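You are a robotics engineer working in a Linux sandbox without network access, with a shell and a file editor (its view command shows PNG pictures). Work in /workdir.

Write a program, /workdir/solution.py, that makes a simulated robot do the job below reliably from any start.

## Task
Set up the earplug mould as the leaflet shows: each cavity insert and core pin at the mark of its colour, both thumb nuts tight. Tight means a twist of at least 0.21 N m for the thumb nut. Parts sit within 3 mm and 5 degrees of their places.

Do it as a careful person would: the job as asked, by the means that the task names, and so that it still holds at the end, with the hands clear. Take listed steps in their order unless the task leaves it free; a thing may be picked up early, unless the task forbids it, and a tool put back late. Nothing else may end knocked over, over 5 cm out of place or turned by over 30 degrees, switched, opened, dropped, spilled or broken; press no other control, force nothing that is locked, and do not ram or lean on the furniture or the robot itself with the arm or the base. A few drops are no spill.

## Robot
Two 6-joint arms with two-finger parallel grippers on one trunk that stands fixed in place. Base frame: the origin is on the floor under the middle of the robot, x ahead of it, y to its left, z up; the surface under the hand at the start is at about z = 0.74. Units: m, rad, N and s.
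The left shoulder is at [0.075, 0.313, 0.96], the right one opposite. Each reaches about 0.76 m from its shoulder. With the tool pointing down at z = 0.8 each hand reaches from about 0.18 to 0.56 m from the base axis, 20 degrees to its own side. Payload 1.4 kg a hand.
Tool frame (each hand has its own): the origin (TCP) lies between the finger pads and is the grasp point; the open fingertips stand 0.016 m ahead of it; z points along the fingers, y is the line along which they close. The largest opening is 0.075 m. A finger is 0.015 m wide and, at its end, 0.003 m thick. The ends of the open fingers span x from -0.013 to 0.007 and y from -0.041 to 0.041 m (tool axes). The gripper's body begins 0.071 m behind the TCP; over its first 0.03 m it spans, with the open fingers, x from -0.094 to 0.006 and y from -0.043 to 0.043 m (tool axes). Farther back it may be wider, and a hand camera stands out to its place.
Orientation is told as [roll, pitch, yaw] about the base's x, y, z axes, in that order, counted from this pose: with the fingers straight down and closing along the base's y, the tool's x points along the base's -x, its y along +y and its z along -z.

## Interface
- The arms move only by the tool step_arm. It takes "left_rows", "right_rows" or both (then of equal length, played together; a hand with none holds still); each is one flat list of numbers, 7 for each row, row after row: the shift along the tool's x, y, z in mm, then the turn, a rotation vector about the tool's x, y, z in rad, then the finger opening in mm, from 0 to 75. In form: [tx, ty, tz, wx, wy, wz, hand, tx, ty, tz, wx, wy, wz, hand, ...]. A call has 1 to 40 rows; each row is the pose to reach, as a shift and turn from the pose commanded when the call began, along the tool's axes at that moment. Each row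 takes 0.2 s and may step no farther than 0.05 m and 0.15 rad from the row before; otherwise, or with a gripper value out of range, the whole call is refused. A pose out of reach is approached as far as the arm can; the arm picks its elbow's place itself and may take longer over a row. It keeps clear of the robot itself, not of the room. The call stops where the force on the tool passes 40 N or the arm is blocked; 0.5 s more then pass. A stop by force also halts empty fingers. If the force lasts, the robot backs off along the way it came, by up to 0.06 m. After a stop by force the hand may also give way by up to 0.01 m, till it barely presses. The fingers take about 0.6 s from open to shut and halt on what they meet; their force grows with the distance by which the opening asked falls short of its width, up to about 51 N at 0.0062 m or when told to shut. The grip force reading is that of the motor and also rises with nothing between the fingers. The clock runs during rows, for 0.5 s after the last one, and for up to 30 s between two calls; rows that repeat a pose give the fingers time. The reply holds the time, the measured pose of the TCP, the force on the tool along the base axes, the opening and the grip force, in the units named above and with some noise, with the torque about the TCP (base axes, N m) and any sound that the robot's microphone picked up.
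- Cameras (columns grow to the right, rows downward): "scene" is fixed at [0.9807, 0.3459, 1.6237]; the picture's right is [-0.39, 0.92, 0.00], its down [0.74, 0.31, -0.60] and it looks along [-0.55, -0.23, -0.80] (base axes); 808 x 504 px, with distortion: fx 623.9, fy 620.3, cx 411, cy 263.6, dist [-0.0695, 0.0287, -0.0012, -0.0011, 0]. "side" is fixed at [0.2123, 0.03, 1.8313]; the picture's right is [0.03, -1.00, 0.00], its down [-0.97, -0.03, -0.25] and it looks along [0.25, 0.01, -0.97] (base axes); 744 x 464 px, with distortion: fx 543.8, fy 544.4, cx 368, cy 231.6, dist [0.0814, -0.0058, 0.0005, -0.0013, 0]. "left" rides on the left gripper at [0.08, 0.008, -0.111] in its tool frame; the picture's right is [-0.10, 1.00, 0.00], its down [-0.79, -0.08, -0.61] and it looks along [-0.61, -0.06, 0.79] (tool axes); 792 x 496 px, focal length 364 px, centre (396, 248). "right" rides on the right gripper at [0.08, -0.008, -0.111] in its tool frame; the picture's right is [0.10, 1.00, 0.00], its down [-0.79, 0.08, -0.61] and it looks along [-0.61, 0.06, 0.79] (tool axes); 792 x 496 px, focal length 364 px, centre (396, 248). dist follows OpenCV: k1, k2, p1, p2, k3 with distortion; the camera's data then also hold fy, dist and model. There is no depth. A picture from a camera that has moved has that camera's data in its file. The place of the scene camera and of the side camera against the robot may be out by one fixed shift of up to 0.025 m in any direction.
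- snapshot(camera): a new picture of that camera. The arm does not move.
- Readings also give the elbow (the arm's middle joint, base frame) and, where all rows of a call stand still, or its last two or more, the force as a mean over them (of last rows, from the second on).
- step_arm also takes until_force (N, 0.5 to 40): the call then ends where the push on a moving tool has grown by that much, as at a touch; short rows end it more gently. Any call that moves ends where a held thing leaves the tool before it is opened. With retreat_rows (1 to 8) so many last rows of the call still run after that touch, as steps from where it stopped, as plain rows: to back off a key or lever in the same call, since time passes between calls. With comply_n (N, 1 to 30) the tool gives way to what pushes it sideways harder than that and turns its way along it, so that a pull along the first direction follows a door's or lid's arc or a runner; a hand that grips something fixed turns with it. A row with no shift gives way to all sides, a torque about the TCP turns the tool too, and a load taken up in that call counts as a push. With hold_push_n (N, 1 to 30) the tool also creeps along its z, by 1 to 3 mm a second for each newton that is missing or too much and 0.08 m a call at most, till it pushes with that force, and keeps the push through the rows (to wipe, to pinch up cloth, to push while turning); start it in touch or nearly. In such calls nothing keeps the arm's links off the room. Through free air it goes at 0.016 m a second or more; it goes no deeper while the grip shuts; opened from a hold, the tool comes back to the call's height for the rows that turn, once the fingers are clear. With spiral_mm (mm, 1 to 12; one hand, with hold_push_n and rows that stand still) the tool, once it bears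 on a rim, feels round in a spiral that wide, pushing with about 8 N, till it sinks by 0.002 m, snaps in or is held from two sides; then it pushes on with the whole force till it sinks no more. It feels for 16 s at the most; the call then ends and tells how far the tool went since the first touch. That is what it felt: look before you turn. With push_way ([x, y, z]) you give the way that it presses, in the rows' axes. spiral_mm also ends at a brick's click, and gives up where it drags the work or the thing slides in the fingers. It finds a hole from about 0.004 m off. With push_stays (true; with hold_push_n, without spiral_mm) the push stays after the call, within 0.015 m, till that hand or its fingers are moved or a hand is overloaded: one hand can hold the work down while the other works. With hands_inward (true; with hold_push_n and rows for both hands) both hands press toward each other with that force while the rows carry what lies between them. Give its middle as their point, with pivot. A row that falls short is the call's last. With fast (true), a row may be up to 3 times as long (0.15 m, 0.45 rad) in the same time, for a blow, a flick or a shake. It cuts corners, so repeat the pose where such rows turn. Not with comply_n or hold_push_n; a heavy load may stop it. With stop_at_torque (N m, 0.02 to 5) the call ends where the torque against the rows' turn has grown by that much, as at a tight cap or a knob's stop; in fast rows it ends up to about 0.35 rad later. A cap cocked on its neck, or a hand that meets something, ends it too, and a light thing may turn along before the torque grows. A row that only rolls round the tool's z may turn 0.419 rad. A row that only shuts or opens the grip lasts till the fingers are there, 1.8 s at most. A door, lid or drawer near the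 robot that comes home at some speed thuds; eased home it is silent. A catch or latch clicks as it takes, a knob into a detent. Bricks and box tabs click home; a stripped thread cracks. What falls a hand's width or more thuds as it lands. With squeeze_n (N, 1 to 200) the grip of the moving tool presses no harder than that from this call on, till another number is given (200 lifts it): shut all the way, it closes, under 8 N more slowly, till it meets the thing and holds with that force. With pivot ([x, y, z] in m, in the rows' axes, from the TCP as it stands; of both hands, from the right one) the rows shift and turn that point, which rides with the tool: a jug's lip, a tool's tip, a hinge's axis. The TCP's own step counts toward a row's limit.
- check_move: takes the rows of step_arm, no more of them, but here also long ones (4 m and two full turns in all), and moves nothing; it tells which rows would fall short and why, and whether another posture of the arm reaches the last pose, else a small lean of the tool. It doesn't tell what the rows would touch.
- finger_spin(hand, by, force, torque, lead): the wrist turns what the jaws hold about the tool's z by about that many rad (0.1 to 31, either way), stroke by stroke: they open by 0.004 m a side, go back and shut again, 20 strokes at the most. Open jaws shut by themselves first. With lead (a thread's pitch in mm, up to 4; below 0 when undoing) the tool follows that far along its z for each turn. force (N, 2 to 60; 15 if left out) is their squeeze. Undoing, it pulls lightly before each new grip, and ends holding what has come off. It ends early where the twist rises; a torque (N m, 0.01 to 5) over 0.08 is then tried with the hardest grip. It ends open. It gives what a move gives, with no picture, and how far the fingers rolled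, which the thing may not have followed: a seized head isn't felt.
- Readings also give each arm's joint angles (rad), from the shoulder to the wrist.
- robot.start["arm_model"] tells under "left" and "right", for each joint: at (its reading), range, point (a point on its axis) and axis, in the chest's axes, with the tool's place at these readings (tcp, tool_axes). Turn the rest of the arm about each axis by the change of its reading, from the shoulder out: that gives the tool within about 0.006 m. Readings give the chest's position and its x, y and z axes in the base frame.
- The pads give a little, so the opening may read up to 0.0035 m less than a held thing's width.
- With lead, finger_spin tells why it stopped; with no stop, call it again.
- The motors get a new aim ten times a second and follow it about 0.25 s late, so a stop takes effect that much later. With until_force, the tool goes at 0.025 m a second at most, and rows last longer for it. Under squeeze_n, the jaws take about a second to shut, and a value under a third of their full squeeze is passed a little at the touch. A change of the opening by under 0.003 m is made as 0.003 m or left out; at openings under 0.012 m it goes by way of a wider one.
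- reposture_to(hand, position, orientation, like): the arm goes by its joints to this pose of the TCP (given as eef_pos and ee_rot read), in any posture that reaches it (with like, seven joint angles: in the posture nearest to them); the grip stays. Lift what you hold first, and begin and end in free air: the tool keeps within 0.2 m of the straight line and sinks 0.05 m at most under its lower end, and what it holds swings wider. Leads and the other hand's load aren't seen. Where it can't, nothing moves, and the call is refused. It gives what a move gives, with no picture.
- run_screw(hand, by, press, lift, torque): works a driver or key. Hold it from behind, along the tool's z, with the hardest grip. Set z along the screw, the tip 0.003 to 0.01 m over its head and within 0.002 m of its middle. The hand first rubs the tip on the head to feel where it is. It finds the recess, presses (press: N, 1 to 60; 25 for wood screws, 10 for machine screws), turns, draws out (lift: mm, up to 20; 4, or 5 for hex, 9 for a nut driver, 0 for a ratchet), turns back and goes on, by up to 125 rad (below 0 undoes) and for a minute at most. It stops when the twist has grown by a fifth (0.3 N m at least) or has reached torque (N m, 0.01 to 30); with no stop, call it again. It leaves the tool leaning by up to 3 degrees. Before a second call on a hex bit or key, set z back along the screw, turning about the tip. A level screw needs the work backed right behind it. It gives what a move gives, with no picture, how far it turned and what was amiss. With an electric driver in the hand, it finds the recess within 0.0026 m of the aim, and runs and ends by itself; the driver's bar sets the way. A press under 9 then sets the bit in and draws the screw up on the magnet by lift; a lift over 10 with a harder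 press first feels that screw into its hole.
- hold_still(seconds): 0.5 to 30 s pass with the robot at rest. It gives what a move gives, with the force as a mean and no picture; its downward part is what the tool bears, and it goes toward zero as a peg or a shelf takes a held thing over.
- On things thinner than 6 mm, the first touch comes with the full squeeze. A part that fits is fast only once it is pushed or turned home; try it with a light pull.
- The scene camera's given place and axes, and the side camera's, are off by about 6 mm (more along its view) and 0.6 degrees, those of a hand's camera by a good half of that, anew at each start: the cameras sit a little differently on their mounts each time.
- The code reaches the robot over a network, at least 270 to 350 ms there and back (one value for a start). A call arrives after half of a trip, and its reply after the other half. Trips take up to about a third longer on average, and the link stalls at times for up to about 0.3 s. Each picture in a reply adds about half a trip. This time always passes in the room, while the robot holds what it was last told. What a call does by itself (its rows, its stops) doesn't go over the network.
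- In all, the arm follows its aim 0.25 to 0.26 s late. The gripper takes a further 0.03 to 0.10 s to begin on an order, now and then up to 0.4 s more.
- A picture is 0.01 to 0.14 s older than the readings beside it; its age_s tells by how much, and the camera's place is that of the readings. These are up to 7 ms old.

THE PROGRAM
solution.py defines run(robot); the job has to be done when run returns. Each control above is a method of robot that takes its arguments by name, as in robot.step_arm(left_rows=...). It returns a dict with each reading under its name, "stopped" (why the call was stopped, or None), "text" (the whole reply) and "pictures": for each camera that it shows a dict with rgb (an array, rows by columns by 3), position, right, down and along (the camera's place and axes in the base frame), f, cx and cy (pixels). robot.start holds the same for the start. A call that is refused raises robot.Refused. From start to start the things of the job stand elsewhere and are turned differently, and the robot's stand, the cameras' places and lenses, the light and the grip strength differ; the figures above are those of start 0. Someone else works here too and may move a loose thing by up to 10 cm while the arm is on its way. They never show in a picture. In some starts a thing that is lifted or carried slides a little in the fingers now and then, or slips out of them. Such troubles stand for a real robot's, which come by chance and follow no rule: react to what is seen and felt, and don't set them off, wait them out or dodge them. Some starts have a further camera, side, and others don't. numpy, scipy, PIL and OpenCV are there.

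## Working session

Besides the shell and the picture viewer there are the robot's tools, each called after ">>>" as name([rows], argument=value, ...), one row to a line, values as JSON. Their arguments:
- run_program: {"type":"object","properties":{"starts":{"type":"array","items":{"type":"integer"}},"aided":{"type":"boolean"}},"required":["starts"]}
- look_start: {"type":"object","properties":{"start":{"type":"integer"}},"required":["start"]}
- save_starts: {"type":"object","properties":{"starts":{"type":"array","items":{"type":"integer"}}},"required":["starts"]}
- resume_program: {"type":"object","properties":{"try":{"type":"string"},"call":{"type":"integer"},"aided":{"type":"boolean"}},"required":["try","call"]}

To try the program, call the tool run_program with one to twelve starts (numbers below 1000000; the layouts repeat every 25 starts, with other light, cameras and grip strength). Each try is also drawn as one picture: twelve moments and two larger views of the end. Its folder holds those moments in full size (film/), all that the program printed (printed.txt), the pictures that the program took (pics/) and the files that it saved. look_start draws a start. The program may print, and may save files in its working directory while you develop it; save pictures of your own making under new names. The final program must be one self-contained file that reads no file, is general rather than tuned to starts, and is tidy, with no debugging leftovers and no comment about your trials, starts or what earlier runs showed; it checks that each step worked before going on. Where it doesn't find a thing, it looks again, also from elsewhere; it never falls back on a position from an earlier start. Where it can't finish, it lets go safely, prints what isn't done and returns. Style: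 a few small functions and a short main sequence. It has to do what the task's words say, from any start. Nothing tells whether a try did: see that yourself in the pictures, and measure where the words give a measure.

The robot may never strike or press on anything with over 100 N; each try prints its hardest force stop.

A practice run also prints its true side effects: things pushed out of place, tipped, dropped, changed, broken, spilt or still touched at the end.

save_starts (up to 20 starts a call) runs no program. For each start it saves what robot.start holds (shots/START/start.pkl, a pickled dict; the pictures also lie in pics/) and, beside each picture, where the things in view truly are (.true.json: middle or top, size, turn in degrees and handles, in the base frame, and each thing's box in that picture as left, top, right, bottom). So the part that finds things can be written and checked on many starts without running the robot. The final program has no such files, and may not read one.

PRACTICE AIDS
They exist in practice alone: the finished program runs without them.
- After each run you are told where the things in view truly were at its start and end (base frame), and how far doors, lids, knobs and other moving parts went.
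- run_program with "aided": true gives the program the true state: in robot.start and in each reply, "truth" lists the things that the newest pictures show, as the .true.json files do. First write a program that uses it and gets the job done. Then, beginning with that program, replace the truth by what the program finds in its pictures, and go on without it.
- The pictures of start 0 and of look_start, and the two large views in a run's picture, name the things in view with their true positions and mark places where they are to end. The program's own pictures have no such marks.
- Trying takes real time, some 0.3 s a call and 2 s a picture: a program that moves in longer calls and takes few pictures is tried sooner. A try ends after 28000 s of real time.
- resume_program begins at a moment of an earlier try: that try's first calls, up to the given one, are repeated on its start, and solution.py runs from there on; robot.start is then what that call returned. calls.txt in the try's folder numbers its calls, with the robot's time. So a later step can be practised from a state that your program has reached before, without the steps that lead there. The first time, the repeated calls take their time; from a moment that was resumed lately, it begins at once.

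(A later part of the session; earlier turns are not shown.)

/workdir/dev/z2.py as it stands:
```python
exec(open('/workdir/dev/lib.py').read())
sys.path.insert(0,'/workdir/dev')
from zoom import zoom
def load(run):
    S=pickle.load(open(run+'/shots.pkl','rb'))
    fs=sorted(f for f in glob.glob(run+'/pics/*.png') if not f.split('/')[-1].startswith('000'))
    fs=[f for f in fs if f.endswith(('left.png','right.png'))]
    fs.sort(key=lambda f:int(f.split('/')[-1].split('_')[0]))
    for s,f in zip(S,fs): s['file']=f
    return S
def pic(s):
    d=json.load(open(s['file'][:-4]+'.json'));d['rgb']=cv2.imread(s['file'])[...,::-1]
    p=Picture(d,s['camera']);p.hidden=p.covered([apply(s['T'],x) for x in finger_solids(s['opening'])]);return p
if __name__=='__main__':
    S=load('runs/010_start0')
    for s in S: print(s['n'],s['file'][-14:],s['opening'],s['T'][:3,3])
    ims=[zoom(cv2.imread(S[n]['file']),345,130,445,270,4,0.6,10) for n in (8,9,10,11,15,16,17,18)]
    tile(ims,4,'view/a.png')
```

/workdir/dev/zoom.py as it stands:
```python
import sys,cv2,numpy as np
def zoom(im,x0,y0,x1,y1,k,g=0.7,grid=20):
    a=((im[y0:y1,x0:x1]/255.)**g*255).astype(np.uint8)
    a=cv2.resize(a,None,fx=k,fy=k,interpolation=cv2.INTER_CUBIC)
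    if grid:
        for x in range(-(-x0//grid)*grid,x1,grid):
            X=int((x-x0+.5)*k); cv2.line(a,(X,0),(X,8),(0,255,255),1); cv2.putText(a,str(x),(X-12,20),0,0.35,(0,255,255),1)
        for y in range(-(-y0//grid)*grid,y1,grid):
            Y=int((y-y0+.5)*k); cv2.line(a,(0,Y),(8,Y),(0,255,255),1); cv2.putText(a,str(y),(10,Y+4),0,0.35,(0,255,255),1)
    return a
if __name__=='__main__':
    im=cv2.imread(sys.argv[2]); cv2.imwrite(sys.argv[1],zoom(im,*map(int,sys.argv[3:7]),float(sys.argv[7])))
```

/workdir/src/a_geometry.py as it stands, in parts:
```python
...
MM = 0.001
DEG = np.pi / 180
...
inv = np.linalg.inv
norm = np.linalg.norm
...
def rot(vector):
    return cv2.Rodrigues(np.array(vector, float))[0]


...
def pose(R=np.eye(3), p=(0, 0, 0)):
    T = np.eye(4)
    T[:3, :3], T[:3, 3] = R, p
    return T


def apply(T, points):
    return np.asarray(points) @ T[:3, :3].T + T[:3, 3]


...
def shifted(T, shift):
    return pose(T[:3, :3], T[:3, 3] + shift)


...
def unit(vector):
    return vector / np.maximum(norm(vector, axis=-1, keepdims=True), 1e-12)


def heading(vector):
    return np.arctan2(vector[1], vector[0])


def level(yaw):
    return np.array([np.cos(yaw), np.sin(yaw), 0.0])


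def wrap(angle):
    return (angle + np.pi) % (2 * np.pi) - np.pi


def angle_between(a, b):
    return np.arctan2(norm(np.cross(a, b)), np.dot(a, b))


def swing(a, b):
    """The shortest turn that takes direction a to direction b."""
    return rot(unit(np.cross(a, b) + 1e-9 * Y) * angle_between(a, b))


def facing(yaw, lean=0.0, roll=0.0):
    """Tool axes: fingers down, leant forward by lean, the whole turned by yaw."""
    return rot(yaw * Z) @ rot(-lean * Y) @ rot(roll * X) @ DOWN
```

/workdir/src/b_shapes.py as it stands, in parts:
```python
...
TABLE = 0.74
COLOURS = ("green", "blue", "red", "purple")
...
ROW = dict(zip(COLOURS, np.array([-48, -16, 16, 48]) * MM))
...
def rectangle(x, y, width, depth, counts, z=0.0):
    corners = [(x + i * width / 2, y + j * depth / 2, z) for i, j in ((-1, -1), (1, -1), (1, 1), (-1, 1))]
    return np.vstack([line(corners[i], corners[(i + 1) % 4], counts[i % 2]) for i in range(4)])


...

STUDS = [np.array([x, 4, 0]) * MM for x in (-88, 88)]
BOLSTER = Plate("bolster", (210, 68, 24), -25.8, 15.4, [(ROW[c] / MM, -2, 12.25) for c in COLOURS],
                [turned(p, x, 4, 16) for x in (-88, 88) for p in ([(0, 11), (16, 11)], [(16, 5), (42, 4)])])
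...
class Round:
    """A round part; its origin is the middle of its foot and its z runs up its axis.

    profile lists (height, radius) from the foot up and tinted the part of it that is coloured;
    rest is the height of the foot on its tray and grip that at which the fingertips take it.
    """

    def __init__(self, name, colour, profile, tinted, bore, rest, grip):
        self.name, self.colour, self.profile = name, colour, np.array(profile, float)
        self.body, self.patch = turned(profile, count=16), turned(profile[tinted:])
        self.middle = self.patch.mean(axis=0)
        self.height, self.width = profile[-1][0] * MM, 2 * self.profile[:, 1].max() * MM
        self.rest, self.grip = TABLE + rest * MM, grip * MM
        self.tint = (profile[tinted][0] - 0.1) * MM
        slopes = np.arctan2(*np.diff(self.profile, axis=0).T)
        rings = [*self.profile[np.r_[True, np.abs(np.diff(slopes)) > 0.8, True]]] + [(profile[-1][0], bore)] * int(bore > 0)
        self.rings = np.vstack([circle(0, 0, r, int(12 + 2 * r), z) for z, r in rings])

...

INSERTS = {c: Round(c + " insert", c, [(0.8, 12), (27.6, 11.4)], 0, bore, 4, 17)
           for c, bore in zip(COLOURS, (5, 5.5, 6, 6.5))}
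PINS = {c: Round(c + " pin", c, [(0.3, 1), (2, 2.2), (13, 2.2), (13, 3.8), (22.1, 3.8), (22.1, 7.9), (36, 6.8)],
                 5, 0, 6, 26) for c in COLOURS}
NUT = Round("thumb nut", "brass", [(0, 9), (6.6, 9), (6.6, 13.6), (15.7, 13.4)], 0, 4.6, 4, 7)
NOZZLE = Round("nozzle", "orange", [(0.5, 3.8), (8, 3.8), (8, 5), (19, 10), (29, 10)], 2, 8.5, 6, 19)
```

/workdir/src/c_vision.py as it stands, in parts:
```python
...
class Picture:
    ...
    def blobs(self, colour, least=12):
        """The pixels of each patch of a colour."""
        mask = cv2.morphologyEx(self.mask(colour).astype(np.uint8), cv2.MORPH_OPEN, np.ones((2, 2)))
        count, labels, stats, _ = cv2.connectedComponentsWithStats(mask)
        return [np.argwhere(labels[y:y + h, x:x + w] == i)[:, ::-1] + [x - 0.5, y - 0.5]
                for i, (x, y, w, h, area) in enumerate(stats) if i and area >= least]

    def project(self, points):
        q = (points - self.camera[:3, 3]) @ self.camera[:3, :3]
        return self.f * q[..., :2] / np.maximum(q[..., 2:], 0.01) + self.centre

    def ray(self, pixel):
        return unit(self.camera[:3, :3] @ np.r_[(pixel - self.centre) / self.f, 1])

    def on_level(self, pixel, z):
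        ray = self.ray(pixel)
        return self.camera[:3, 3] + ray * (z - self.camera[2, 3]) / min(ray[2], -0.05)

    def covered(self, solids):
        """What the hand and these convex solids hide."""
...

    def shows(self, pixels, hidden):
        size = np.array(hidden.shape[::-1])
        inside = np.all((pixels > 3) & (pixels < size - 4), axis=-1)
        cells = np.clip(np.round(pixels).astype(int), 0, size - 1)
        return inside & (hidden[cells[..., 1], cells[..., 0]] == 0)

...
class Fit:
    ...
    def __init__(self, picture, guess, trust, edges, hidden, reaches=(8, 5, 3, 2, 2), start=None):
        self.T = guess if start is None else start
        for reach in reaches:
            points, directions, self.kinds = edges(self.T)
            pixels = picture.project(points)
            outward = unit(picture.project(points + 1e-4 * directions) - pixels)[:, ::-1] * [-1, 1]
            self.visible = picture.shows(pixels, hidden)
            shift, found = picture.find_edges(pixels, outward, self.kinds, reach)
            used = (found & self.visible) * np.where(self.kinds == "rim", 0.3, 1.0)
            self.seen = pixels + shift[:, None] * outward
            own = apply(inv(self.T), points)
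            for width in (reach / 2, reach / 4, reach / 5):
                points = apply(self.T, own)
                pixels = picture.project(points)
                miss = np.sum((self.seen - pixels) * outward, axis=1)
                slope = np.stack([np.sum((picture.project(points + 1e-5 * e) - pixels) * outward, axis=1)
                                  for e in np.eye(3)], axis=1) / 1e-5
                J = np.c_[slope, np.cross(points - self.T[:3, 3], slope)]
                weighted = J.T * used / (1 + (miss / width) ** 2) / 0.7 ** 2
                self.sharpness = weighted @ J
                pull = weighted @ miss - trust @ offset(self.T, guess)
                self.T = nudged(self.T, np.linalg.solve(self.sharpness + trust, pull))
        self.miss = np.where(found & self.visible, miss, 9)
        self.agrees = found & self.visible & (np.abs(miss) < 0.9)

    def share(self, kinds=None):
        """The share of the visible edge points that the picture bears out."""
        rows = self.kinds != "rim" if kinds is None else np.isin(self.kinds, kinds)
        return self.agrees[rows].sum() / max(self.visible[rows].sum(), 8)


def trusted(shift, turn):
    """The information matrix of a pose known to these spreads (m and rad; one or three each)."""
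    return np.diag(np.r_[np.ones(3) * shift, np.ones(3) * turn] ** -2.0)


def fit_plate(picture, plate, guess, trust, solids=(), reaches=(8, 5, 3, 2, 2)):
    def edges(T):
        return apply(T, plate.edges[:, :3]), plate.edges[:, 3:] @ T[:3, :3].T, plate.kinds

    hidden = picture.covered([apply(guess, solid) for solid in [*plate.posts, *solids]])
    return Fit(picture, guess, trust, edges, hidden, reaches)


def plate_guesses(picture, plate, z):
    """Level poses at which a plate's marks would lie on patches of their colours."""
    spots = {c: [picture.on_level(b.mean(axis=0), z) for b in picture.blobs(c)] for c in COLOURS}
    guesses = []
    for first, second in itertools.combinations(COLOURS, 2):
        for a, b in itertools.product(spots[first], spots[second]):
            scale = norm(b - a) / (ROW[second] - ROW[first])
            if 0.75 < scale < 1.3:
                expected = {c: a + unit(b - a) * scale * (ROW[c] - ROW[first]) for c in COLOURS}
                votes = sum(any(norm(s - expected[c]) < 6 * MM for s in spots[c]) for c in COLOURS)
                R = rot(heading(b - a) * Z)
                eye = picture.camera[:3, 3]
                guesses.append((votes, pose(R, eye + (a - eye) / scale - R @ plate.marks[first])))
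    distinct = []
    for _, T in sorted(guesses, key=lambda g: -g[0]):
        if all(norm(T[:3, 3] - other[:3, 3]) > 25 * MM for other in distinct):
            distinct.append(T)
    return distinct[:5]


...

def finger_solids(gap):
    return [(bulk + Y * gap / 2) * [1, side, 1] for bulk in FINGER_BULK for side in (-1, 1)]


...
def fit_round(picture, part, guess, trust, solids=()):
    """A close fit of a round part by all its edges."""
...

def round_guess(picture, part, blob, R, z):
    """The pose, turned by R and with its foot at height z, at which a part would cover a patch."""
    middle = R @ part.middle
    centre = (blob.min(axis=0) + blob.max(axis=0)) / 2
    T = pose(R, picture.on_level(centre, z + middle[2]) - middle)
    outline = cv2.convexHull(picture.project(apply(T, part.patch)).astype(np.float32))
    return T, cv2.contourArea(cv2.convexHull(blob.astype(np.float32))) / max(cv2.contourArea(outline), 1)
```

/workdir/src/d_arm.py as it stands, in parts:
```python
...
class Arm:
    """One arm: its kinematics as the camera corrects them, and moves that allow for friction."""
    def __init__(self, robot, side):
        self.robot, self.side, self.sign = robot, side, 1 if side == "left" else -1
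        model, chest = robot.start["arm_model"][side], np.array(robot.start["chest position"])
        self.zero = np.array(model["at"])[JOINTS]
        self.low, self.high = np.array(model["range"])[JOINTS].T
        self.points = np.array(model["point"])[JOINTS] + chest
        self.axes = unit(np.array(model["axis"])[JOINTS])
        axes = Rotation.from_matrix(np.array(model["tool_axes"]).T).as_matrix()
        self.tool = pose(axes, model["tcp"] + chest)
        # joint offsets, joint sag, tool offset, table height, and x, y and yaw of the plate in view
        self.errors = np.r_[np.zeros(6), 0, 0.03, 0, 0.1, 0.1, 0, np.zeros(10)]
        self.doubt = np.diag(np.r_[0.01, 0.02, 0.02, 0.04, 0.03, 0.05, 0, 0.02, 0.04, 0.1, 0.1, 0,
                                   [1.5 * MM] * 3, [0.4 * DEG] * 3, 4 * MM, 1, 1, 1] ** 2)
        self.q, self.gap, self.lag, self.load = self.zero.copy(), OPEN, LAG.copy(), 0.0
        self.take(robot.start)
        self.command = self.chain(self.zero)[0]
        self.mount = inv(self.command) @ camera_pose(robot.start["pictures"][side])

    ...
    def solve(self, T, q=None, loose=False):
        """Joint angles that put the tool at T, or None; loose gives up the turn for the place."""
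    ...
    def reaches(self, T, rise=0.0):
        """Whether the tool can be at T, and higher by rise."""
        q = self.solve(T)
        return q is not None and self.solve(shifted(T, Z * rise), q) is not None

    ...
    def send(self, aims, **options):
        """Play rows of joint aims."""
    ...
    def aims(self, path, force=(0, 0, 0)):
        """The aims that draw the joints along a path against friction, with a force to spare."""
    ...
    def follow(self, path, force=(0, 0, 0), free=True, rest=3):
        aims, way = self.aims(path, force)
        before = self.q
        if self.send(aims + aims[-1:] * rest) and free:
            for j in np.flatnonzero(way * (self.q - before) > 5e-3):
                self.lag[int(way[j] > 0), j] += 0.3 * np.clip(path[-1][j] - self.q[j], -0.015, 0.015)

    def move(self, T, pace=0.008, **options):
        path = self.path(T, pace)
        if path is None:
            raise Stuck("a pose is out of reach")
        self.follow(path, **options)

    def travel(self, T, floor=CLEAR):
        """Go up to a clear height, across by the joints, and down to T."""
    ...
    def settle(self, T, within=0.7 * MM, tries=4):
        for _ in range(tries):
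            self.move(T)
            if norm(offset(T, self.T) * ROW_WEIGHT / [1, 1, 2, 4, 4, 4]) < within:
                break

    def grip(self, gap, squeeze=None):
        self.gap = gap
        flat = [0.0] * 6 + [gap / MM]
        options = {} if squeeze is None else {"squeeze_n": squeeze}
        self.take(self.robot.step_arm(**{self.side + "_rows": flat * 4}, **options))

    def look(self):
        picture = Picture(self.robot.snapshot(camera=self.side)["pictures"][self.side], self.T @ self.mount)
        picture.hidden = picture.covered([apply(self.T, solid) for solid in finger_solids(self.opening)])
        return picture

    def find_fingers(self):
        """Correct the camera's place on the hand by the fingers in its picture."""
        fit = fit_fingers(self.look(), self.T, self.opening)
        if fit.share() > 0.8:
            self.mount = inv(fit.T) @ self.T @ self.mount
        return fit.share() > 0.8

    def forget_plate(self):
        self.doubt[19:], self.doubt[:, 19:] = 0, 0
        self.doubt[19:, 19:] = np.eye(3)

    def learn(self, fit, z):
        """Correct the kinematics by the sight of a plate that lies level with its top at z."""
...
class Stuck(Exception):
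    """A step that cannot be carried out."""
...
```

```bash
cd /workdir && python3 - <<'E'
s=open('src/b_shapes.py').read()
s=s.replace('[(0.5, 3.8), (8, 3.8), (8, 5), (19, 10), (29, 10)], 2, 8.5, 6, 19)','[(0.6, 2.5), (2, 3.8), (8.6, 3.8), (8.6, 5.7), (18.5, 10), (29, 10)], 3, 8.8, 19)')
s=s.replace('0, bore, 4, 17)','0, bore, 17)').replace('5, 0, 6, 26)','5, 0, 26)').replace('0, 4.6, 4, 7)','0, 4.6, 7)')
s=s.replace('bore, rest, grip):','bore, grip):').replace('self.rest, self.grip = TABLE + rest * MM, grip * MM','self.grip = grip * MM')
s=s.replace('rest is the height of the foot on its tray and grip that at which the fingertips take it.','bore is the radius of the hole in its top and grip the height at which the fingertips take it.')
s=s.replace('STUDS = [','TIP = 0.016\nSTUDS = [')
open('src/b_shapes.py','w').write(s)

s=open('src/c_vision.py').read()
s=s.replace("        self.agrees = found & self.visible & (np.abs(miss) < 0.9)\n","""        self.agrees = np.abs(self.miss) < 0.9
        self.trust = inv(inv(trust + self.sharpness / 4) + inv(trusted(0.6 * MM, 0.4 * DEG)))
""")
i=s.index('def plate_guesses(');j=s.index('def finger_solids(')
s=s[:i]+'''def on_bench(point):
    return 0.1 < point[0] < 0.69 and abs(point[1]) < 0.7 and -0.025 < point[2] - TABLE < 0.09


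def plate_guesses(picture, plate, z):
    """Level poses at which a plate's marks would lie on patches of their colours."""
    spots = {c: [picture.on_level(b.mean(axis=0), z) for b in picture.blobs(c)] for c in COLOURS}
    guesses = []
    for first, second in itertools.combinations(COLOURS, 2):
        for a, b in itertools.product(spots[first], spots[second]):
            scale = norm(b - a) / (ROW[second] - ROW[first])
            if 0.75 < scale < 1.3 and on_bench(a):
                expected = {c: a + unit(b - a) * scale * (ROW[c] - ROW[first]) for c in COLOURS}
                votes = sum(any(norm(s - expected[c]) < 6 * MM for s in spots[c]) for c in COLOURS)
                R = rot(heading(b - a) * Z)
                eye = picture.camera[:3, 3]
                guesses.append((votes, pose(R, eye + (a - eye) / scale - R @ plate.marks[first])))
    distinct = []
    for _, T in sorted(guesses, key=lambda g: -g[0]):
        if all(norm(T[:3, 3] - other[:3, 3]) > 12 * MM for other in distinct):
            distinct.append(T)
    return [T @ pose(p=-Y * aside * MM) for aside in (0, 8, 16, 24) for T in distinct[:5]]


def find_plate(picture, plate, z, expected=None, solids=()):
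    """The best fit of a plate in the picture, or None."""
    trust = trusted(0.02, 4 * DEG)
    best = None
    for guess in ([] if expected is None else [expected]) + plate_guesses(picture, plate, z):
        fit = fit_plate(picture, plate, guess, trust, solids)
        fit = fit_plate(picture, plate, fit.T, trust, solids, (3, 2, 2))
        sound = (fit.share(COLOURS) > 0.6 and fit.share(["hole", "rim"]) > 0.35 and fit.agrees.sum() > 60
                 and abs(fit.T[2, 3] - z) < 0.04 and angle_between(fit.T[:3, 2], Z) < 14 * DEG)
        if sound and (best is None or fit.agrees.sum() > best.agrees.sum()):
            best = fit
        if best and best.share() > 0.75:
            break
    return best


'''+s[j:]
i=s.index('def round_guess(')
s=s[:i]+'''def cover(picture, part, outline, R):
    """The pose, turned by R, at which a part's colour best covers an outline, and how well it does."""
    def centre(hull):
        moments = cv2.moments(hull)
        return np.array([moments["m10"], moments["m01"]]) / max(moments["m00"], 1e-6)

    aim, distance, area = centre(outline), 0.25, cv2.contourArea(outline)
    for _ in range(3):
        T = pose(R, picture.camera[:3, 3] + picture.ray(aim) * distance - R @ part.middle)
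        hull = cv2.convexHull(picture.project(apply(T, part.patch)).astype(np.float32))
        distance *= np.sqrt(cv2.contourArea(hull) / area)
        aim += centre(outline) - centre(hull)
    common = cv2.intersectConvexConvex(outline, hull)[0]
    return T, common / (area + cv2.contourArea(hull) - common)


def find_rounds(picture, part):
    """A fit for each such part in the picture, be it standing or lying."""
    stances = [np.eye(3), rot(np.pi * X)] + [rot(a * DEG * Z) @ rot(90 * DEG * Y) for a in range(0, 360, 20)]
    found = []
    for blob in picture.blobs(part.colour, 60):
        outline = cv2.convexHull(blob.astype(np.float32))
        guesses = [cover(picture, part, outline, R) for R in stances]
        likely = sorted(guesses, key=lambda g: -g[1])[:4]
        fits = []
        for T, overlap in guesses[:2] + likely:
            if overlap > 0.6 and on_bench(apply(T, part.middle) + Z * 0.02):
                for turn in (3, 6):
                    fit = fit_round(picture, part, T, trusted(0.02, turn * DEG))
                    T = fit.T
                if fit.share() > 0.6 and on_bench(apply(T, part.middle)):
                    fits.append(fit)
        if fits:
            found.append(max(fits, key=lambda fit: fit.share(["edge", "rim"]) + fit.share() + 0.2 * fit.T[2, 2]))
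    return found
'''
s=s.replace('''    def shows(self''','''    def hide(self, solids):
        self.hidden = self.covered(solids)

    def shows(self''')
open('src/c_vision.py','w').write(s)
E
cat > dev/fr.py <<'E'
__name__='x'
exec(open('/workdir/dev/z2.py').read())
S10=load('runs/010_start0');S11=load('runs/011_start0')
for S,ns in ((S10,(1,2,5,7,19,21)),(S11,(1,2,5,7,12,14))):
    for n in ns:
        p=pic(S[n]);t=time.time();print('view',n,S[n]['T'][:3,3])
        for part in [*INSERTS.values(),*PINS.values(),NUT,NOZZLE]:
            for f in find_rounds(p,part): print('   %14s'%part.name,np.round(f.T[:3,3]*1000,1),np.round(f.T[:3,2],2),round(f.share(),2),f.agrees.sum())
        print('  t',round(time.time()-t,1))
E
python3 dev/fr.py
```

```text
view 1 [0.361 0.248 0.968]
     green insert [451.7 301.8 741.4] [-0.03 -0.03  1.  ] 0.98 99
      blue insert [457.2 397.7 742.4] [-0.03 -0.05  1.  ] 0.99 100
       red insert [448.2 253.9 742. ] [-0.03 -0.02  1.  ] 0.97 100
    purple insert [455.7 350.4 739.4] [-0.02 -0.03  1.  ] 0.99 102
        green pin [547.1 276.  760.2] [0.08 0.03 1.  ] 0.92 55
         blue pin [528.  122.2 739.7] [-0.77 -0.6  -0.22] 0.84 43
         blue pin [508.3 279.1 759.1] [0.03 0.02 1.  ] 0.9 62
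          red pin [481.1 120.  777.1] [-0.95 -0.25  0.2 ] 0.61 41
          red pin [618.3 259.2 776.5] [ 0.07 -0.01  1.  ] 0.65 46
       purple pin [475.6  90.6 743.6] [-0.87 -0.46  0.17] 0.76 52
        thumb nut [474.3 -69.5 738.5] [ 0.03 -0.02  1.  ] 0.88 88
           nozzle [ 478.4 -136.2  731.8] [ 0.1  -0.12  0.99] 0.93 85
  t 1.3
view 2 [0.38  0.14  0.929]
     green insert [452.1 295.1 743.8] [-0.03 -0.02  1.  ] 0.94 90
       red insert [448.9 247.  744.8] [-0.03 -0.01  1.  ] 1.0 103
        green pin [562.2 269.5 755.8] [-0.1  -0.03  0.99] 0.87 51
        green pin [526.5 146.8 786. ] [-0.94 -0.35  0.04] 0.71 36
         blue pin [512.5 269.3 756.3] [0.05 0.04 1.  ] 0.92 50
         blue pin [494.1 134.5 796.5] [-0.91 -0.42  0.05] 0.65 46
          red pin [568.8 348.6 753.1] [-0.09 -0.07  0.99] 0.77 44
          red pin [503.  104.  749.3] [-0.89 -0.44  0.13] 0.65 41
       purple pin [518.4 344.3 756.2] [-0.    0.06  1.  ] 0.9 48
       purple pin [494.   75.3 726.3] [-0.87 -0.5  -0.05] 0.83 47
        thumb nut [ 480.9 -232.3  741.3] [0.03 0.04 1.  ] 0.85 74
           nozzle [ 482.5 -151.6  736.7] [0.09 0.01 1.  ] 0.88 19
  t 1.4
view 5 [0.523 0.275 0.846]
        green pin [566.6 261.8 750.8] [-0.06  0.    1.  ] 0.79 49
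         blue pin [525.8 267.8 750.4] [-0.13 -0.03  0.99] 0.73 46
          red pin [571.5 335.8 752. ] [0.01 0.02 1.  ] 0.79 46
       purple pin [529.3 341.6 750.1] [0.05 0.02 1.  ] 0.85 46
  t 0.7
view 7 [0.518 0.268 0.787]
     green insert [664.5 251.1 727.4] [-0.98  0.11  0.18] 0.62 63
      blue insert [591.3 259.5 716.6] [-0.52  0.08  0.85] 0.65 66
       red insert [447.9 246.  744.2] [ 0.03 -0.01  1.  ] 0.95 58
       red insert [652.7 365.7 730.5] [ 0.94  0.33 -0.07] 0.69 54
    purple insert [459.3 338.6 770.3] [ 0.11  0.06 -0.99] 0.84 27
    purple insert [590.7 373.9 728.7] [ 0.91  0.38 -0.18] 0.68 53
        green pin [435.4 289.3 771.4] [ 0.01 -0.02  1.  ] 0.95 19
        green pin [570.  262.4 744.6] [0.01 0.01 1.  ] 0.79 54
         blue pin [526.  267.8 744.9] [-0.  0.  1.] 0.88 50
          red pin [430.6 261.  772.5] [ 0.04 -0.01  1.  ] 0.92 23
          red pin [572.3 339.  747.5] [ 0.03 -0.    1.  ] 0.81 51
       purple pin [438.7 319.6 771. ] [ 0.02 -0.08  1.  ] 0.95 20
       purple pin [553.1 354.9 775.4] [-0.89 -0.44  0.1 ] 0.86 46
  t 1.5
view 19 [0.461 0.342 0.834]
     green insert [460.  289.8 739. ] [-0.11  0.02  0.99] 0.82 82
      blue insert [466.6 386.5 744.4] [-0.03 -0.01  1.  ] 0.95 96
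       red insert [450.2 243.9 744. ] [-0.03  0.03  1.  ] 0.94 96
    purple insert [462.5 339.2 743.7] [-0.07 -0.    1.  ] 0.95 98
         blue pin [532.4 266.9 740.7] [-0.03 -0.08  1.  ] 0.9 37
          red pin [569.7 342.  753.6] [ 0.04 -0.02  1.  ] 0.86 51
       purple pin [529.9 346.3 751.2] [ 0.03 -0.    1.  ] 0.88 51
  t 0.9
view 21 [0.461 0.34  0.777]
     green insert [455.6 291.5 743.2] [-0.03  0.01  1.  ] 0.86 86
      blue insert [466.6 386.9 743.2] [-0.03 -0.01  1.  ] 0.92 78
       red insert [449.9 244.  744.2] [-0.04  0.05  1.  ] 0.81 83
    purple insert [460.7 339.2 744.1] [-0.03  0.    1.  ] 0.93 95
    purple insert [621.6 350.2 716.6] [-0.94 -0.05  0.33] 0.72 74
        green pin [424.3 310.2 781.8] [0.01 0.03 1.  ] 0.73 40
         blue pin [432.4 365.4 782.9] [-0.05  0.06  1.  ] 0.89 37
          red pin [422.2 282.5 782.3] [-0.03  0.04  1.  ] 0.69 41
       purple pin [428.8 340.6 781.8] [-0.02 -0.03  1.  ] 0.82 47
       purple pin [554.  346.9 776.1] [-0.99 -0.03  0.16] 0.77 46
  t 1.1
view 1 [ 0.361 -0.247  0.968]
        green pin [552.4 238.1 732.2] [ 0.06 -0.05  1.  ] 0.87 59
         blue pin [519.6 147.2 722.3] [-0.86 -0.52  0.04] 0.73 57
          red pin [484.6 119.9 732.6] [-0.79 -0.6   0.12] 0.71 53
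       purple pin [461.2  97.2 738.2] [-0.91 -0.41 -0.06] 0.65 46
        thumb nut [ 443.  -235.6  731.9] [0.15 0.01 0.99] 0.96 89
        thumb nut [446.2 -93.6 737.5] [0.15 0.05 0.99] 0.96 94
           nozzle [ 451.  -146.4  723.1] [0.17 0.01 0.99] 0.8 71
  t 1.0
view 2 [ 0.379 -0.137  0.929]
     green insert [480.6 293.5 746.2] [-0.03 -0.06  1.  ] 0.89 85
      blue insert [492.1 390.5 745.5] [-0.02 -0.05  1.  ] 0.9 92
       red insert [475.4 246.5 746. ] [-0.03 -0.06  1.  ] 1.0 97
    purple insert [485.4 339.5 747. ] [-0.02 -0.05  1.  ] 0.92 95
       purple pin [484.2  85.9 771.1] [-0.88 -0.47 -0.09] 0.84 31
        thumb nut [ 473.4 -229.4  750. ] [ 0.07 -0.04  1.  ] 0.96 89
        thumb nut [479.7 -86.9 751.1] [0.07 0.03 1.  ] 0.98 93
           nozzle [ 484.5 -143.8  740.1] [0.07 0.01 1.  ] 0.78 70
  t 1.0
view 5 [ 0.484 -0.088  0.827]
      blue insert [595.5 418.2 719.1] [ 0.3   0.94 -0.14] 0.83 65
       red insert [467.1 246.6 743. ] [ 0.   -0.04  1.  ] 0.98 95
        green pin [591.7 228.6 712.8] [-0.77 -0.62  0.15] 0.75 36
        green pin [479.9 328.4 723.9] [0.11 0.08 0.99] 0.65 47
        green pin [573.4 226.  757.4] [-0.07 -0.02  1.  ] 0.84 21
         blue pin [535.9 243.6 752.6] [-0.02  0.05  1.  ] 0.87 59
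          red pin [477.2 150.2 713.5] [0.9  0.41 0.18] 0.64 54
          red pin [590.2 328.6 748.2] [0.   0.02 1.  ] 0.82 54
       purple pin [547.3 335.6 782.9] [-0.28 -0.96  0.06] 0.89 48
        thumb nut [481.6 -82.4 744. ] [ 0.08 -0.04  1.  ] 0.83 72
           nozzle [ 479.5 -141.5  744.5] [ 0.08 -0.01  1.  ] 0.75 63
  t 1.3
view 7 [ 0.481 -0.085  0.767]
     green insert [656.9 402.9 744.9] [ 0.46  0.89 -0.07] 0.8 60
      blue insert [639.3 525.3 707.3] [0.07 0.16 0.98] 0.85 87
    purple insert [625.5 568.8 734.1] [0.29 0.96 0.04] 0.76 59
        green pin [583.7 245.9 747.6] [-0.01  0.04  1.  ] 0.8 60
         blue pin [529.7 227.  752.5] [0.11 0.12 0.99] 0.82 67
          red pin [581.6 299.7 751.4] [0.04 0.13 0.99] 0.86 66
       purple pin [544.9 316.9 749.4] [0.02 0.05 1.  ] 0.88 57
        thumb nut [484.1 -83.5 743.1] [-0.02 -0.01  1.  ] 0.82 75
           nozzle [ 479.8 -142.5  745.7] [ 0.06 -0.01  1.  ] 0.73 65
  t 1.1
view 12 [ 0.48  -0.145  0.839]
        green pin [584.7 253.7 748.9] [-0.01 -0.04  1.  ] 0.86 62
         blue pin [534.7 240.3 754.2] [0.04 0.04 1.  ] 0.94 62
          red pin [586.4 314.9 752.6] [0.01 0.05 1.  ] 0.9 68
        thumb nut [ 477.1 -227.6  745.1] [ 0.08 -0.06  1.  ] 0.84 61
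        thumb nut [481.5 -86.3 745.5] [0.06 0.04 1.  ] 0.88 83
           nozzle [ 479.9 -143.6  744.7] [0.07 0.03 1.  ] 0.86 74
  t 1.2
view 14 [ 0.479 -0.145  0.782]
        green pin [582.3 240.2 750.1] [-0.02  0.05  1.  ] 0.84 61
          red pin [581.5 302.1 753. ] [0.1  0.1  0.99] 0.82 49
        thumb nut [ 478.9 -228.9  743.8] [-0.  0.  1.] 0.76 70
        thumb nut [482.5 -87.5 745.7] [0.01 0.06 1.  ] 0.82 67
           nozzle [ 480.8 -144.2  745.7] [0.05 0.03 1.  ] 0.73 65
  t 0.9
```

```bash
cd /workdir && python3 - <<'E'
s=open('src/b_shapes.py').read()
s=s.replace('3, 8.8, 19)','3, 8.8, 6, 19)').replace('0, bore, 17)','0, bore, 4, 17)').replace('5, 0, 26)','5, 0, 6, 26)').replace('0, 4.6, 7)','0, 4.6, 3, 7)')
s=s.replace('bore, grip):','bore, rest, grip):').replace('self.grip = grip * MM','self.rest, self.grip = TABLE + rest * MM, grip * MM')
s=s.replace('bore is the radius of the hole in its top and grip the height at which the fingertips take it.','bore is the radius of the hole in its top, rest the height of its foot on its tray, and grip\n    the height on it at which the fingertips take it.')
open('src/b_shapes.py','w').write(s)

s=open('src/c_vision.py').read()
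i=s.index('def cover(')
s=s[:i]+'''def overlap(picture, part, T, outline):
    """How well a part's colour at pose T covers an outline, from 0 to 1."""
    hull = cv2.convexHull(picture.project(apply(T, part.patch)).astype(np.float32))
    common = cv2.intersectConvexConvex(outline, hull)[0]
    return common / (cv2.contourArea(outline) + cv2.contourArea(hull) - common)


def resting(picture, part, outline, R, z):
    """The pose, turned by R and resting at height z, that puts a part's colour behind an outline."""
    T = pose(R, Z * (z - (part.body @ R.T)[:, 2].min()))
    middle = apply(T, part.middle)
    centre = (outline[:, 0].min(axis=0) + outline[:, 0].max(axis=0)) / 2
    return shifted(T, picture.on_level(centre, middle[2]) - middle)


def find_rounds(picture, part, stances, levels):
    """A fit for each such part in the picture that rests in one of the stances on one of the levels."""
    found = []
    for blob in picture.blobs(part.colour, 60):
        if not picture.shows(blob, picture.hidden).all():
            continue
        outline = cv2.convexHull(blob.astype(np.float32))
        guesses = [resting(picture, part, outline, R, z) for R in stances for z in levels]
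        scored = [(overlap(picture, part, T, outline), i) for i, T in enumerate(guesses) if on_bench(T[:3, 3])]
        fits = []
        for score, i in sorted(scored, reverse=True)[:6]:
            T = guesses[i]
            if score > 0.55:
                for turn in (3, 6):
                    fit = fit_round(picture, part, T, trusted(np.array([8, 8, 2]) * MM, turn * DEG))
                    T = fit.T
                if fit.share() > 0.62 and overlap(picture, part, T, outline) > 0.65:
                    fits.append(fit)
        if fits:
            found.append(max(fits, key=lambda fit: fit.share(["edge", "rim"]) + fit.share()))
    return found
'''
open('src/c_vision.py','w').write(s)
E
sed -i 's/find_rounds(p,part)/find_rounds(p,part,[np.eye(3)],[part.rest])/; s/(1,2,5,7,19,21)/(2,3,5,7,19)/; s/(1,2,5,7,12,14)/(2,5,7)/' dev/fr.py; python3 dev/fr.py
```

```text
view 2 [0.38  0.14  0.929]
     green insert [452.  295.1 743.9] [-0.03 -0.02  1.  ] 0.96 92
       red insert [448.9 247.  744.6] [-0.03 -0.01  1.  ] 1.0 103
        green pin [569.8 272.1 747.9] [-0.08 -0.03  1.  ] 0.87 51
         blue pin [525.1 274.4 745.5] [-0.01 -0.    1.  ] 0.88 51
          red pin [574.6 351.7 747.1] [-0.07 -0.05  1.  ] 0.83 47
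          red pin [675.1 251.8 744. ] [ 0.04 -0.01  1.  ] 0.81 59
       purple pin [523.8 348.5 750.3] [0.   0.05 1.  ] 0.88 48
  t 0.2
view 3 [0.43  0.119 0.882]
  t 0.1
view 5 [0.523 0.275 0.846]
        green pin [568.5 261.5 748.6] [-0.05 -0.    1.  ] 0.83 51
         blue pin [526.7 266.4 745. ] [-0.01 -0.01  1.  ] 0.84 51
          red pin [579.7 338.6 746.8] [-0.05 -0.    1.  ] 0.83 46
          red pin [678.4 231.8 742. ] [0.   0.09 1.  ] 0.75 53
       purple pin [529.7 341.6 749.6] [0.05 0.03 1.  ] 0.82 45
  t 0.2
view 7 [0.518 0.268 0.787]
        green pin [570.  262.4 744.6] [0.01 0.01 1.  ] 0.79 54
         blue pin [526.1 267.8 744.8] [-0.  0.  1.] 0.88 51
          red pin [572.9 339.1 747.3] [0.03 0.   1.  ] 0.79 48
       purple pin [530.3 343.7 747.3] [0.02 0.01 1.  ] 0.78 45
  t 0.2
view 19 [0.461 0.342 0.834]
     green insert [458.1 288.7 740.3] [-0.06  0.08  1.  ] 0.82 82
      blue insert [466.6 386.5 744.5] [-0.03 -0.01  1.  ] 0.95 96
       red insert [450.2 243.8 743.9] [-0.03  0.03  1.  ] 0.94 96
    purple insert [465.1 338.1 741.7] [-0.13  0.03  0.99] 0.85 87
          red pin [573.3 342.2 750.3] [ 0.05 -0.03  1.  ] 0.86 56
       purple pin [532.2 346.5 748.9] [ 0.02 -0.01  1.  ] 0.88 54
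  t 0.2
view 2 [ 0.379 -0.137  0.929]
      blue insert [493.  393.3 744.3] [-0.02 -0.05  1.  ] 0.88 90
        thumb nut [ 474.5 -229.7  748.5] [ 0.06 -0.04  1.  ] 0.96 89
        thumb nut [482.2 -85.6 747.8] [0.06 0.02 1.  ] 0.97 92
           nozzle [ 482.4 -144.3  743. ] [0.07 0.02 1.  ] 0.85 76
  t 0.1
view 5 [ 0.484 -0.088  0.827]
         blue pin [542.6 264.  746.4] [-0.02 -0.04  1.  ] 0.88 59
          red pin [593.  336.1 746.3] [-0. -0.  1.] 0.92 58
       purple pin [548.7 338.4 747.2] [-0.   -0.02  1.  ] 0.9 64
        thumb nut [481.6 -82.3 744. ] [ 0.08 -0.04  1.  ] 0.83 72
           nozzle [ 479.5 -141.6  744.6] [ 0.08 -0.01  1.  ] 0.73 61
  t 0.1
view 7 [ 0.481 -0.085  0.767]
        green pin [585.8 250.5 746.8] [-0.01  0.02  1.  ] 0.86 60
         blue pin [538.8 253.8 747.5] [0.1  0.01 0.99] 0.8 62
          red pin [592.1 327.7 747. ] [0.06 0.06 1.  ] 0.78 62
       purple pin [550.8 330.8 747.2] [-0.04  0.02  1.  ] 0.87 58
        thumb nut [484.1 -83.6 743. ] [-0.02 -0.01  1.  ] 0.84 77
           nozzle [ 480.1 -142.4  745.5] [ 0.05 -0.01  1.  ] 0.64 57
  t 0.2
```

```bash
cd /workdir && python3 - <<'E'
s=open('src/d_arm.py').read()
s=s.replace('''    def forget_plate(self):''','''    def relax(self):
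        """Stop pressing on whatever the tool touches."""
        self.send(self.aims([self.q])[0] * 3)

    def park(self):
        self.travel(pose(facing(0), (0.27, 0.4 * self.sign, 0.95)))

    def forget_plate(self):''')
s=s.replace('''        self.q, self.gap, self.lag, self.load =''','''        self.held, self.grasp, self.watched = None, None, None
        self.q, self.gap, self.lag, self.load =''')
open('src/d_arm.py','w').write(s)
E
cat > src/e_mould.py <<'E'


# ---------------------------------------------------------------- the mould and the search for things

VIEWS = [(0.36, 0.25), (0.38, 0.08), (0.36, 0.42), (0.45, 0.2), (0.24, 0.25), (0.24, 0.05), (0.45, 0.38)]
BOLSTER_TOP = TABLE + 0.024
LID_SEAT = pose(p=np.array([0, 4, 26]) * MM)


def views(arm):
    """Pictures of the arm's side of the bench from one place after another."""
    for x, y in VIEWS:
        arm.travel(first_pose(arm, np.array([x, y * arm.sign, 0.95]), [0], range(5, 50, 5)))
        yield arm.look()


def first_pose(arm, tip, yaws, leans, rise=0.0, axis=Z):
    """The first of these ways to bring the fingertips to a point that the arm reaches with room to spare."""
    outward = level(heading(tip - arm.points[0]))
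    for lean, yaw in itertools.product(leans, yaws):
        R = swing(Z, axis) @ facing(yaw, lean * DEG)
        T = pose(R, tip - R[:, 2] * TIP)
        if arm.reaches(shifted(T, 0.015 * outward), rise) and arm.reaches(T):
            return T
    raise Stuck("a place is out of reach")


def watch_plate(arm, picture, plate, z, expected=None, solids=()):
    """The pose of a plate that lies level, if the picture shows it; the arm learns from the sight."""
    fit = find_plate(picture, plate, z, expected, solids)
    if fit is None or not on_bench(fit.T[:3, 3]):
        return None
    if arm.watched != (plate, z):
        arm.forget_plate()
    arm.watched = plate, z
    T = arm.learn(fit, z)
    picture.camera = arm.T @ arm.mount
    flat = pose(rot(heading(T[:3, 0]) * Z), [*T[:2, 3], z])
    return fit_plate(picture, plate, flat, trusted(np.array([3, 3, 0.7]) * MM, np.array([0.2, 0.2, 2]) * DEG),
                     solids, (3, 2, 2))


class Mould:
    """The bolster with what has been put on it; T is the bolster's pose."""

    def __init__(self):
        self.T, self.trust, self.plate, self.top, self.parts = None, None, BOLSTER, np.eye(4), []

    def solids(self):
        posts = [] if self.plate is BOLSTER else BOLSTER.posts[1::2]
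        bodies = [part.body + place for part, place in self.parts] + posts
        bodies = [body - self.top[:3, 3] for body in bodies]
        return [np.maximum(body, [-1, -1, 0]) for body in bodies if body[:, 2].max() > 0]

    def see(self, arm, picture):
        """Find the mould in a picture."""
        expected = None if self.T is None else self.T @ self.top
        fit = watch_plate(arm, picture, self.plate, BOLSTER_TOP + self.top[2, 3], expected, self.solids())
        if fit:
            self.T, self.trust = fit.T @ inv(self.top), fit.trust
        return fit is not None

    def track(self, picture):
        """Follow the mould in a picture that shows only a little of it."""
        fit = fit_plate(picture, self.plate, self.T @ self.top, self.trust, self.solids(), (5, 3, 2, 2))
        if fit.share() > 0.5:
            self.T, self.trust = fit.T @ inv(self.top), fit.trust
        return fit.share() > 0.5

    def overview(self, arm, R=None):
        """Look at the whole mould from close by, and search for it if it is not there."""
        yaws = [heading(self.T[:3, 3] - arm.points[0])] if R is None else [heading(-R[:, 0])]
        for turn, height in ((0, 0.1), (0.6, 0.11), (-0.6, 0.11), (0, 0.16)):
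            T = first_pose(arm, self.T[:3, 3] + Z * height, [yaws[0] + turn, yaws[0]], range(5, 50, 5))
            arm.travel(T if R is None or turn or not arm.reaches(pose(R, T[:3, 3])) else pose(R, T[:3, 3]))
            if self.see(arm, arm.look()):
                return
        if not any(self.see(arm, picture) for picture in views(arm)):
            raise Stuck("the mould is not to be seen")


def calibrate(arm, mould):
    """Learn the arm's errors from its fingers and from the bolster, seen from several sides."""
    fingers = False
    for _ in views(arm):
        fingers = fingers or arm.find_fingers()
        if fingers and mould.see(arm, arm.look()):
            break
    else:
        raise Stuck("the bolster is not to be seen")
    for turn, back, height in ((0, 0.1, 0.15), (0.7, 0.05, 0.12), (-0.7, 0.05, 0.12)):
        yaw = heading(mould.T[:3, 3] - arm.points[0])
        tip = mould.T[:3, 3] - back * level(yaw) + Z * height
        arm.travel(first_pose(arm, tip, [yaw + turn, yaw + turn / 2], range(5, 50, 5)))
        mould.see(arm, arm.look())
E
cat > src/f_tow.py <<'E'


# ---------------------------------------------------------------- drawing the bolster within reach

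FRONT = 0.275
TRAIL = 0.123
COLLAR = 0.005


def within_reach(left, right, T):
    """Whether upright tools reach the studs from the right and the pockets from the left."""
    def farthest(arm, points):
        return norm((apply(T, points) - arm.points[0])[:, :2], axis=1).max()

    return farthest(right, STUDS) < 0.455 and farthest(left, [X * x for x in ROW.values()]) < 0.47


def next_tow(T):
    """The stud to pull and its goal: first out from between the trays, then along the front."""
    near, far = sorted(STUDS, key=lambda stud: apply(T, stud)[0])
    y = T[1, 3] if apply(T, near)[0] > FRONT + 0.04 else -0.12 if apply(T, far)[1] > -0.03 else 0.06
    return near, np.array([FRONT, y, BOLSTER_TOP])


def tow_path(T, stud, goal, yaw, lean):
    """Tool poses that pull a stud straight to a goal and turn with the bolster as it trails."""
    start = apply(T, stud)
    first = unit(T[:3, 0] * -stud[0])
    pivot, poses = start + first * TRAIL, []
    for place in np.linspace(start, goal, int(norm(goal - start) / 0.008) + 2):
        pivot = place + unit(pivot - place) * TRAIL
        R = facing(yaw + wrap(heading(pivot - place) - heading(first)), lean * DEG)
        poses.append(pose(R, place + Z * COLLAR - R[:, 2] * TIP))
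    return poses


def plan_tow(arms, T, stud, goal):
    arms = sorted(arms, key=lambda arm: norm(apply(T, stud) - arm.points[0]))
    for lean, arm, turn in itertools.product(range(5, 45, 5), arms, (0, 25, -25, 50, -50, 75, -75)):
        yaw = heading(apply(T, stud) - arm.points[0]) + turn * DEG
        poses = tow_path(T, stud, goal, yaw, lean)
        if all(arm.reaches(shifted(pose_, 0.02 * level(yaw - turn * DEG)), 0.06) and arm.reaches(pose_)
               for pose_ in [poses[0], poses[-1], *poses[::4]]):
            return arm, yaw, lean
    raise Stuck("the bolster is out of reach")


def tow(arms, mould):
    """Pull the bolster over the bench by the collar of one stud."""
    stud, goal = next_tow(mould.T)
    arm, yaw, lean = plan_tow(arms, mould.T, stud, goal)
    make_way(arms, arm)
    mould.overview(arm)
    arm.gap = 0.042
    planned = mould.T
    arm.travel(shifted(tow_path(mould.T, stud, goal, yaw, lean)[0], Z * 0.055))
    if not mould.track(arm.look()) or norm(mould.T[:3, 3] - planned[:3, 3]) > 0.01:
        return mould.overview(arm)
    poses = tow_path(mould.T, stud, goal, yaw, lean)
    arm.settle(poses[0], 1.5 * MM)
    arm.grip(0)
    if abs(arm.opening - 0.021) < 0.003:
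        force = 7 * unit(goal - poses[0][:3, 3]) * [1, 1, 0]
        for first in range(1, len(poses), 5):
            path = [arm.solve(T, arm.q, loose=True) for T in poses[first:first + 5]]
            arm.follow(path, force, free=False, rest=1)
            behind = (arm.place(path[-1]) - arm.T)[:3, 3] * [1, 1, 0]
            force = force + 120 * behind
            print("  tow", force, behind * 1000)
            if norm(behind) > 0.06 or norm(force) > 25:
                break
        arm.relax()
    arm.grip(0.042)
    turn = heading(arm.T[:3, 1]) - heading(poses[0][:3, 1])
    R = rot(turn * Z) @ mould.T[:3, :3]
    mould.T = pose(R, apply(mould.T, stud) + (arm.T - poses[0])[:3, 3] - R @ stud)
    arm.move(shifted(arm.T, Z * 0.05))
    arm.forget_plate()
    mould.overview(arm)


def make_way(arms, arm):
    """Park the other arm."""
    for other in arms:
        if other is not arm and other.T[1, 3] * other.sign < 0.37:
            other.park()


def bring_near(arms, mould):
    for _ in range(6):
        if within_reach(*arms, mould.T):
            return
        tow(arms, mould)
    raise Stuck("the bolster could not be drawn within reach")
E
cat > dev/towsim.py <<'E'
import sys,glob,pickle,json,time
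exec(''.join(open(f).read() for f in sorted(glob.glob('/workdir/src/[a-f]_*.py'))))
np.set_printoptions(precision=3,suppress=True,linewidth=170)
class R: pass
def rect(T,w,d): return apply(T,rectangle(0,0,w,d,(30,30))[:,:3])
for i in range(25):
    r=R();r.start=pickle.load(open(f'/workdir/shots/{i}/start.pkl','rb'))
    arms=[Arm(r,'left'),Arm(r,'right')]
    th={t['name']:t for f in glob.glob(f'/workdir/shots/{i}/pics/*.true.json') for t in json.load(open(f))['things']}
    P=lambda t:pose(rot(t['yaw']*DEG*Z),[*t['centre'][:2],BOLSTER_TOP])
    T=P(th['mould bolster']);trays=[P(th[n]) for n in('insert tray','plate tray') if n in th]
    out=[];t0=time.time()
    for k in range(4):
        if within_reach(*arms,T): break
        stud,goal=next_tow(T)
        try: arm,yaw,lean=plan_tow(arms,T,stud,goal)
        except Stuck: out.append('STUCK');break
        ps=tow_path(T,stud,goal,yaw,lean);clear=1
        for p in ps:
            Rr=rot((heading(p[:3,1])-heading(ps[0][:3,1]))*Z)@T[:3,:3];B=pose(Rr,apply(p,Z*TIP)-Z*COLLAR-Rr@stud)
            for tr in trays: clear=min(clear,(np.abs(apply(inv(tr),rect(B,210,68))[:,:2]).max(axis=1)-.11).min())
        T=B;out.append('%s yaw %d lean %d clear %d'%(arm.side,yaw/DEG,lean,clear*1000))
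    print(i,out,T[:2,3],round(heading(T[:3,0])/DEG),round(time.time()-t0,1))
E
python3 dev/towsim.py
```

```text
0 ['left yaw -37 lean 5 clear 25', 'left yaw -45 lean 5 clear 42'] [ 0.307 -0.038] -114 0.2
1 ['right yaw 34 lean 5 clear 26', 'right yaw 53 lean 5 clear 47', 'right yaw 39 lean 5 clear 47', 'right yaw 39 lean 5 clear 47'] [ 0.341 -0.061] 44 0.2
2 ['left yaw -36 lean 10 clear 59', 'right yaw 52 lean 5 clear 43', 'right yaw 39 lean 5 clear 43', 'right yaw 39 lean 5 clear 43'] [ 0.341 -0.062] 44 0.3
3 ['right yaw 29 lean 5 clear 22', 'right yaw 51 lean 5 clear 59', 'right yaw 39 lean 5 clear 60', 'right yaw 39 lean 5 clear 60'] [ 0.341 -0.062] -141 0.2
4 ['right yaw 53 lean 25 clear 13', 'left yaw -49 lean 5 clear 58'] [ 0.317 -0.043] -121 0.6
5 ['right yaw 38 lean 5 clear 80', 'right yaw 52 lean 5 clear 51', 'right yaw 39 lean 5 clear 51', 'right yaw 39 lean 5 clear 51'] [ 0.344 -0.065] 41 0.2
6 ['left yaw -41 lean 5 clear 48', 'right yaw 53 lean 5 clear 42', 'right yaw 39 lean 5 clear 44', 'right yaw 39 lean 5 clear 44'] [ 0.334 -0.054] -134 0.2
7 ['left yaw -31 lean 5 clear 12', 'right yaw 52 lean 5 clear 41', 'right yaw 39 lean 5 clear 41', 'right yaw 39 lean 5 clear 41'] [ 0.345 -0.067] 40 0.2
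8 ['right yaw 33 lean 5 clear 30', 'right yaw 43 lean 5 clear 35'] [ 0.321 -0.015] -56 0.1
9 ['right yaw 36 lean 5 clear 21', 'left yaw -51 lean 5 clear 51'] [ 0.326 -0.048] 57 0.2
10 ['left yaw -33 lean 5 clear 48', 'left yaw -52 lean 5 clear 50'] [ 0.322 -0.046] -125 0.1
11 ['left yaw -28 lean 5 clear 43', 'left yaw -44 lean 5 clear 35'] [ 0.304 -0.037] -112 0.2
12 ['right yaw 33 lean 5 clear 31', 'right yaw 53 lean 5 clear 32', 'right yaw 39 lean 5 clear 32', 'right yaw 39 lean 5 clear 32'] [ 0.34 -0.06] 45 0.2
13 ['right yaw 35 lean 5 clear 49', 'right yaw 49 lean 5 clear 34'] [0.34  0.001] 135 0.1
14 ['left yaw -31 lean 5 clear 25', 'left yaw -50 lean 5 clear 30'] [ 0.317 -0.042] -121 0.2
15 ['left yaw -34 lean 10 clear 21', 'left yaw -47 lean 5 clear 53'] [ 0.319 -0.043] 63 0.3
16 ['left yaw -17 lean 5 clear 31', 'left yaw -45 lean 5 clear 50'] [ 0.31  -0.039] 69 0.2
17 ['left yaw -27 lean 5 clear 27', 'left yaw -49 lean 5 clear 18'] [ 0.314 -0.041] -119 0.1
18 ['left yaw -37 lean 5 clear 72', 'left yaw -51 lean 5 clear 20'] [ 0.322 -0.045] -125 0.1
19 ['left yaw 16 lean 5 clear 51', 'left yaw -50 lean 5 clear 31'] [ 0.325 -0.047] 58 0.2
20 ['right yaw 40 lean 5 clear 80', 'right yaw 53 lean 5 clear 39', 'right yaw 39 lean 5 clear 39', 'right yaw 39 lean 5 clear 39'] [ 0.334 -0.055] -135 0.2
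21 ['left yaw -33 lean 5 clear 28', 'left yaw -42 lean 5 clear 40'] [ 0.308 -0.038] 71 0.2
22 ['left yaw -14 lean 5 clear 24', 'left yaw -44 lean 5 clear 36'] [ 0.302 -0.036] -110 0.2
23 ['left yaw -24 lean 5 clear 29', 'left yaw -39 lean 5 clear 17'] [ 0.303 -0.037] 74 0.2
24 ['left yaw -36 lean 5 clear 50', 'left yaw -45 lean 5 clear 79'] [ 0.307 -0.038] -114 0.1
```

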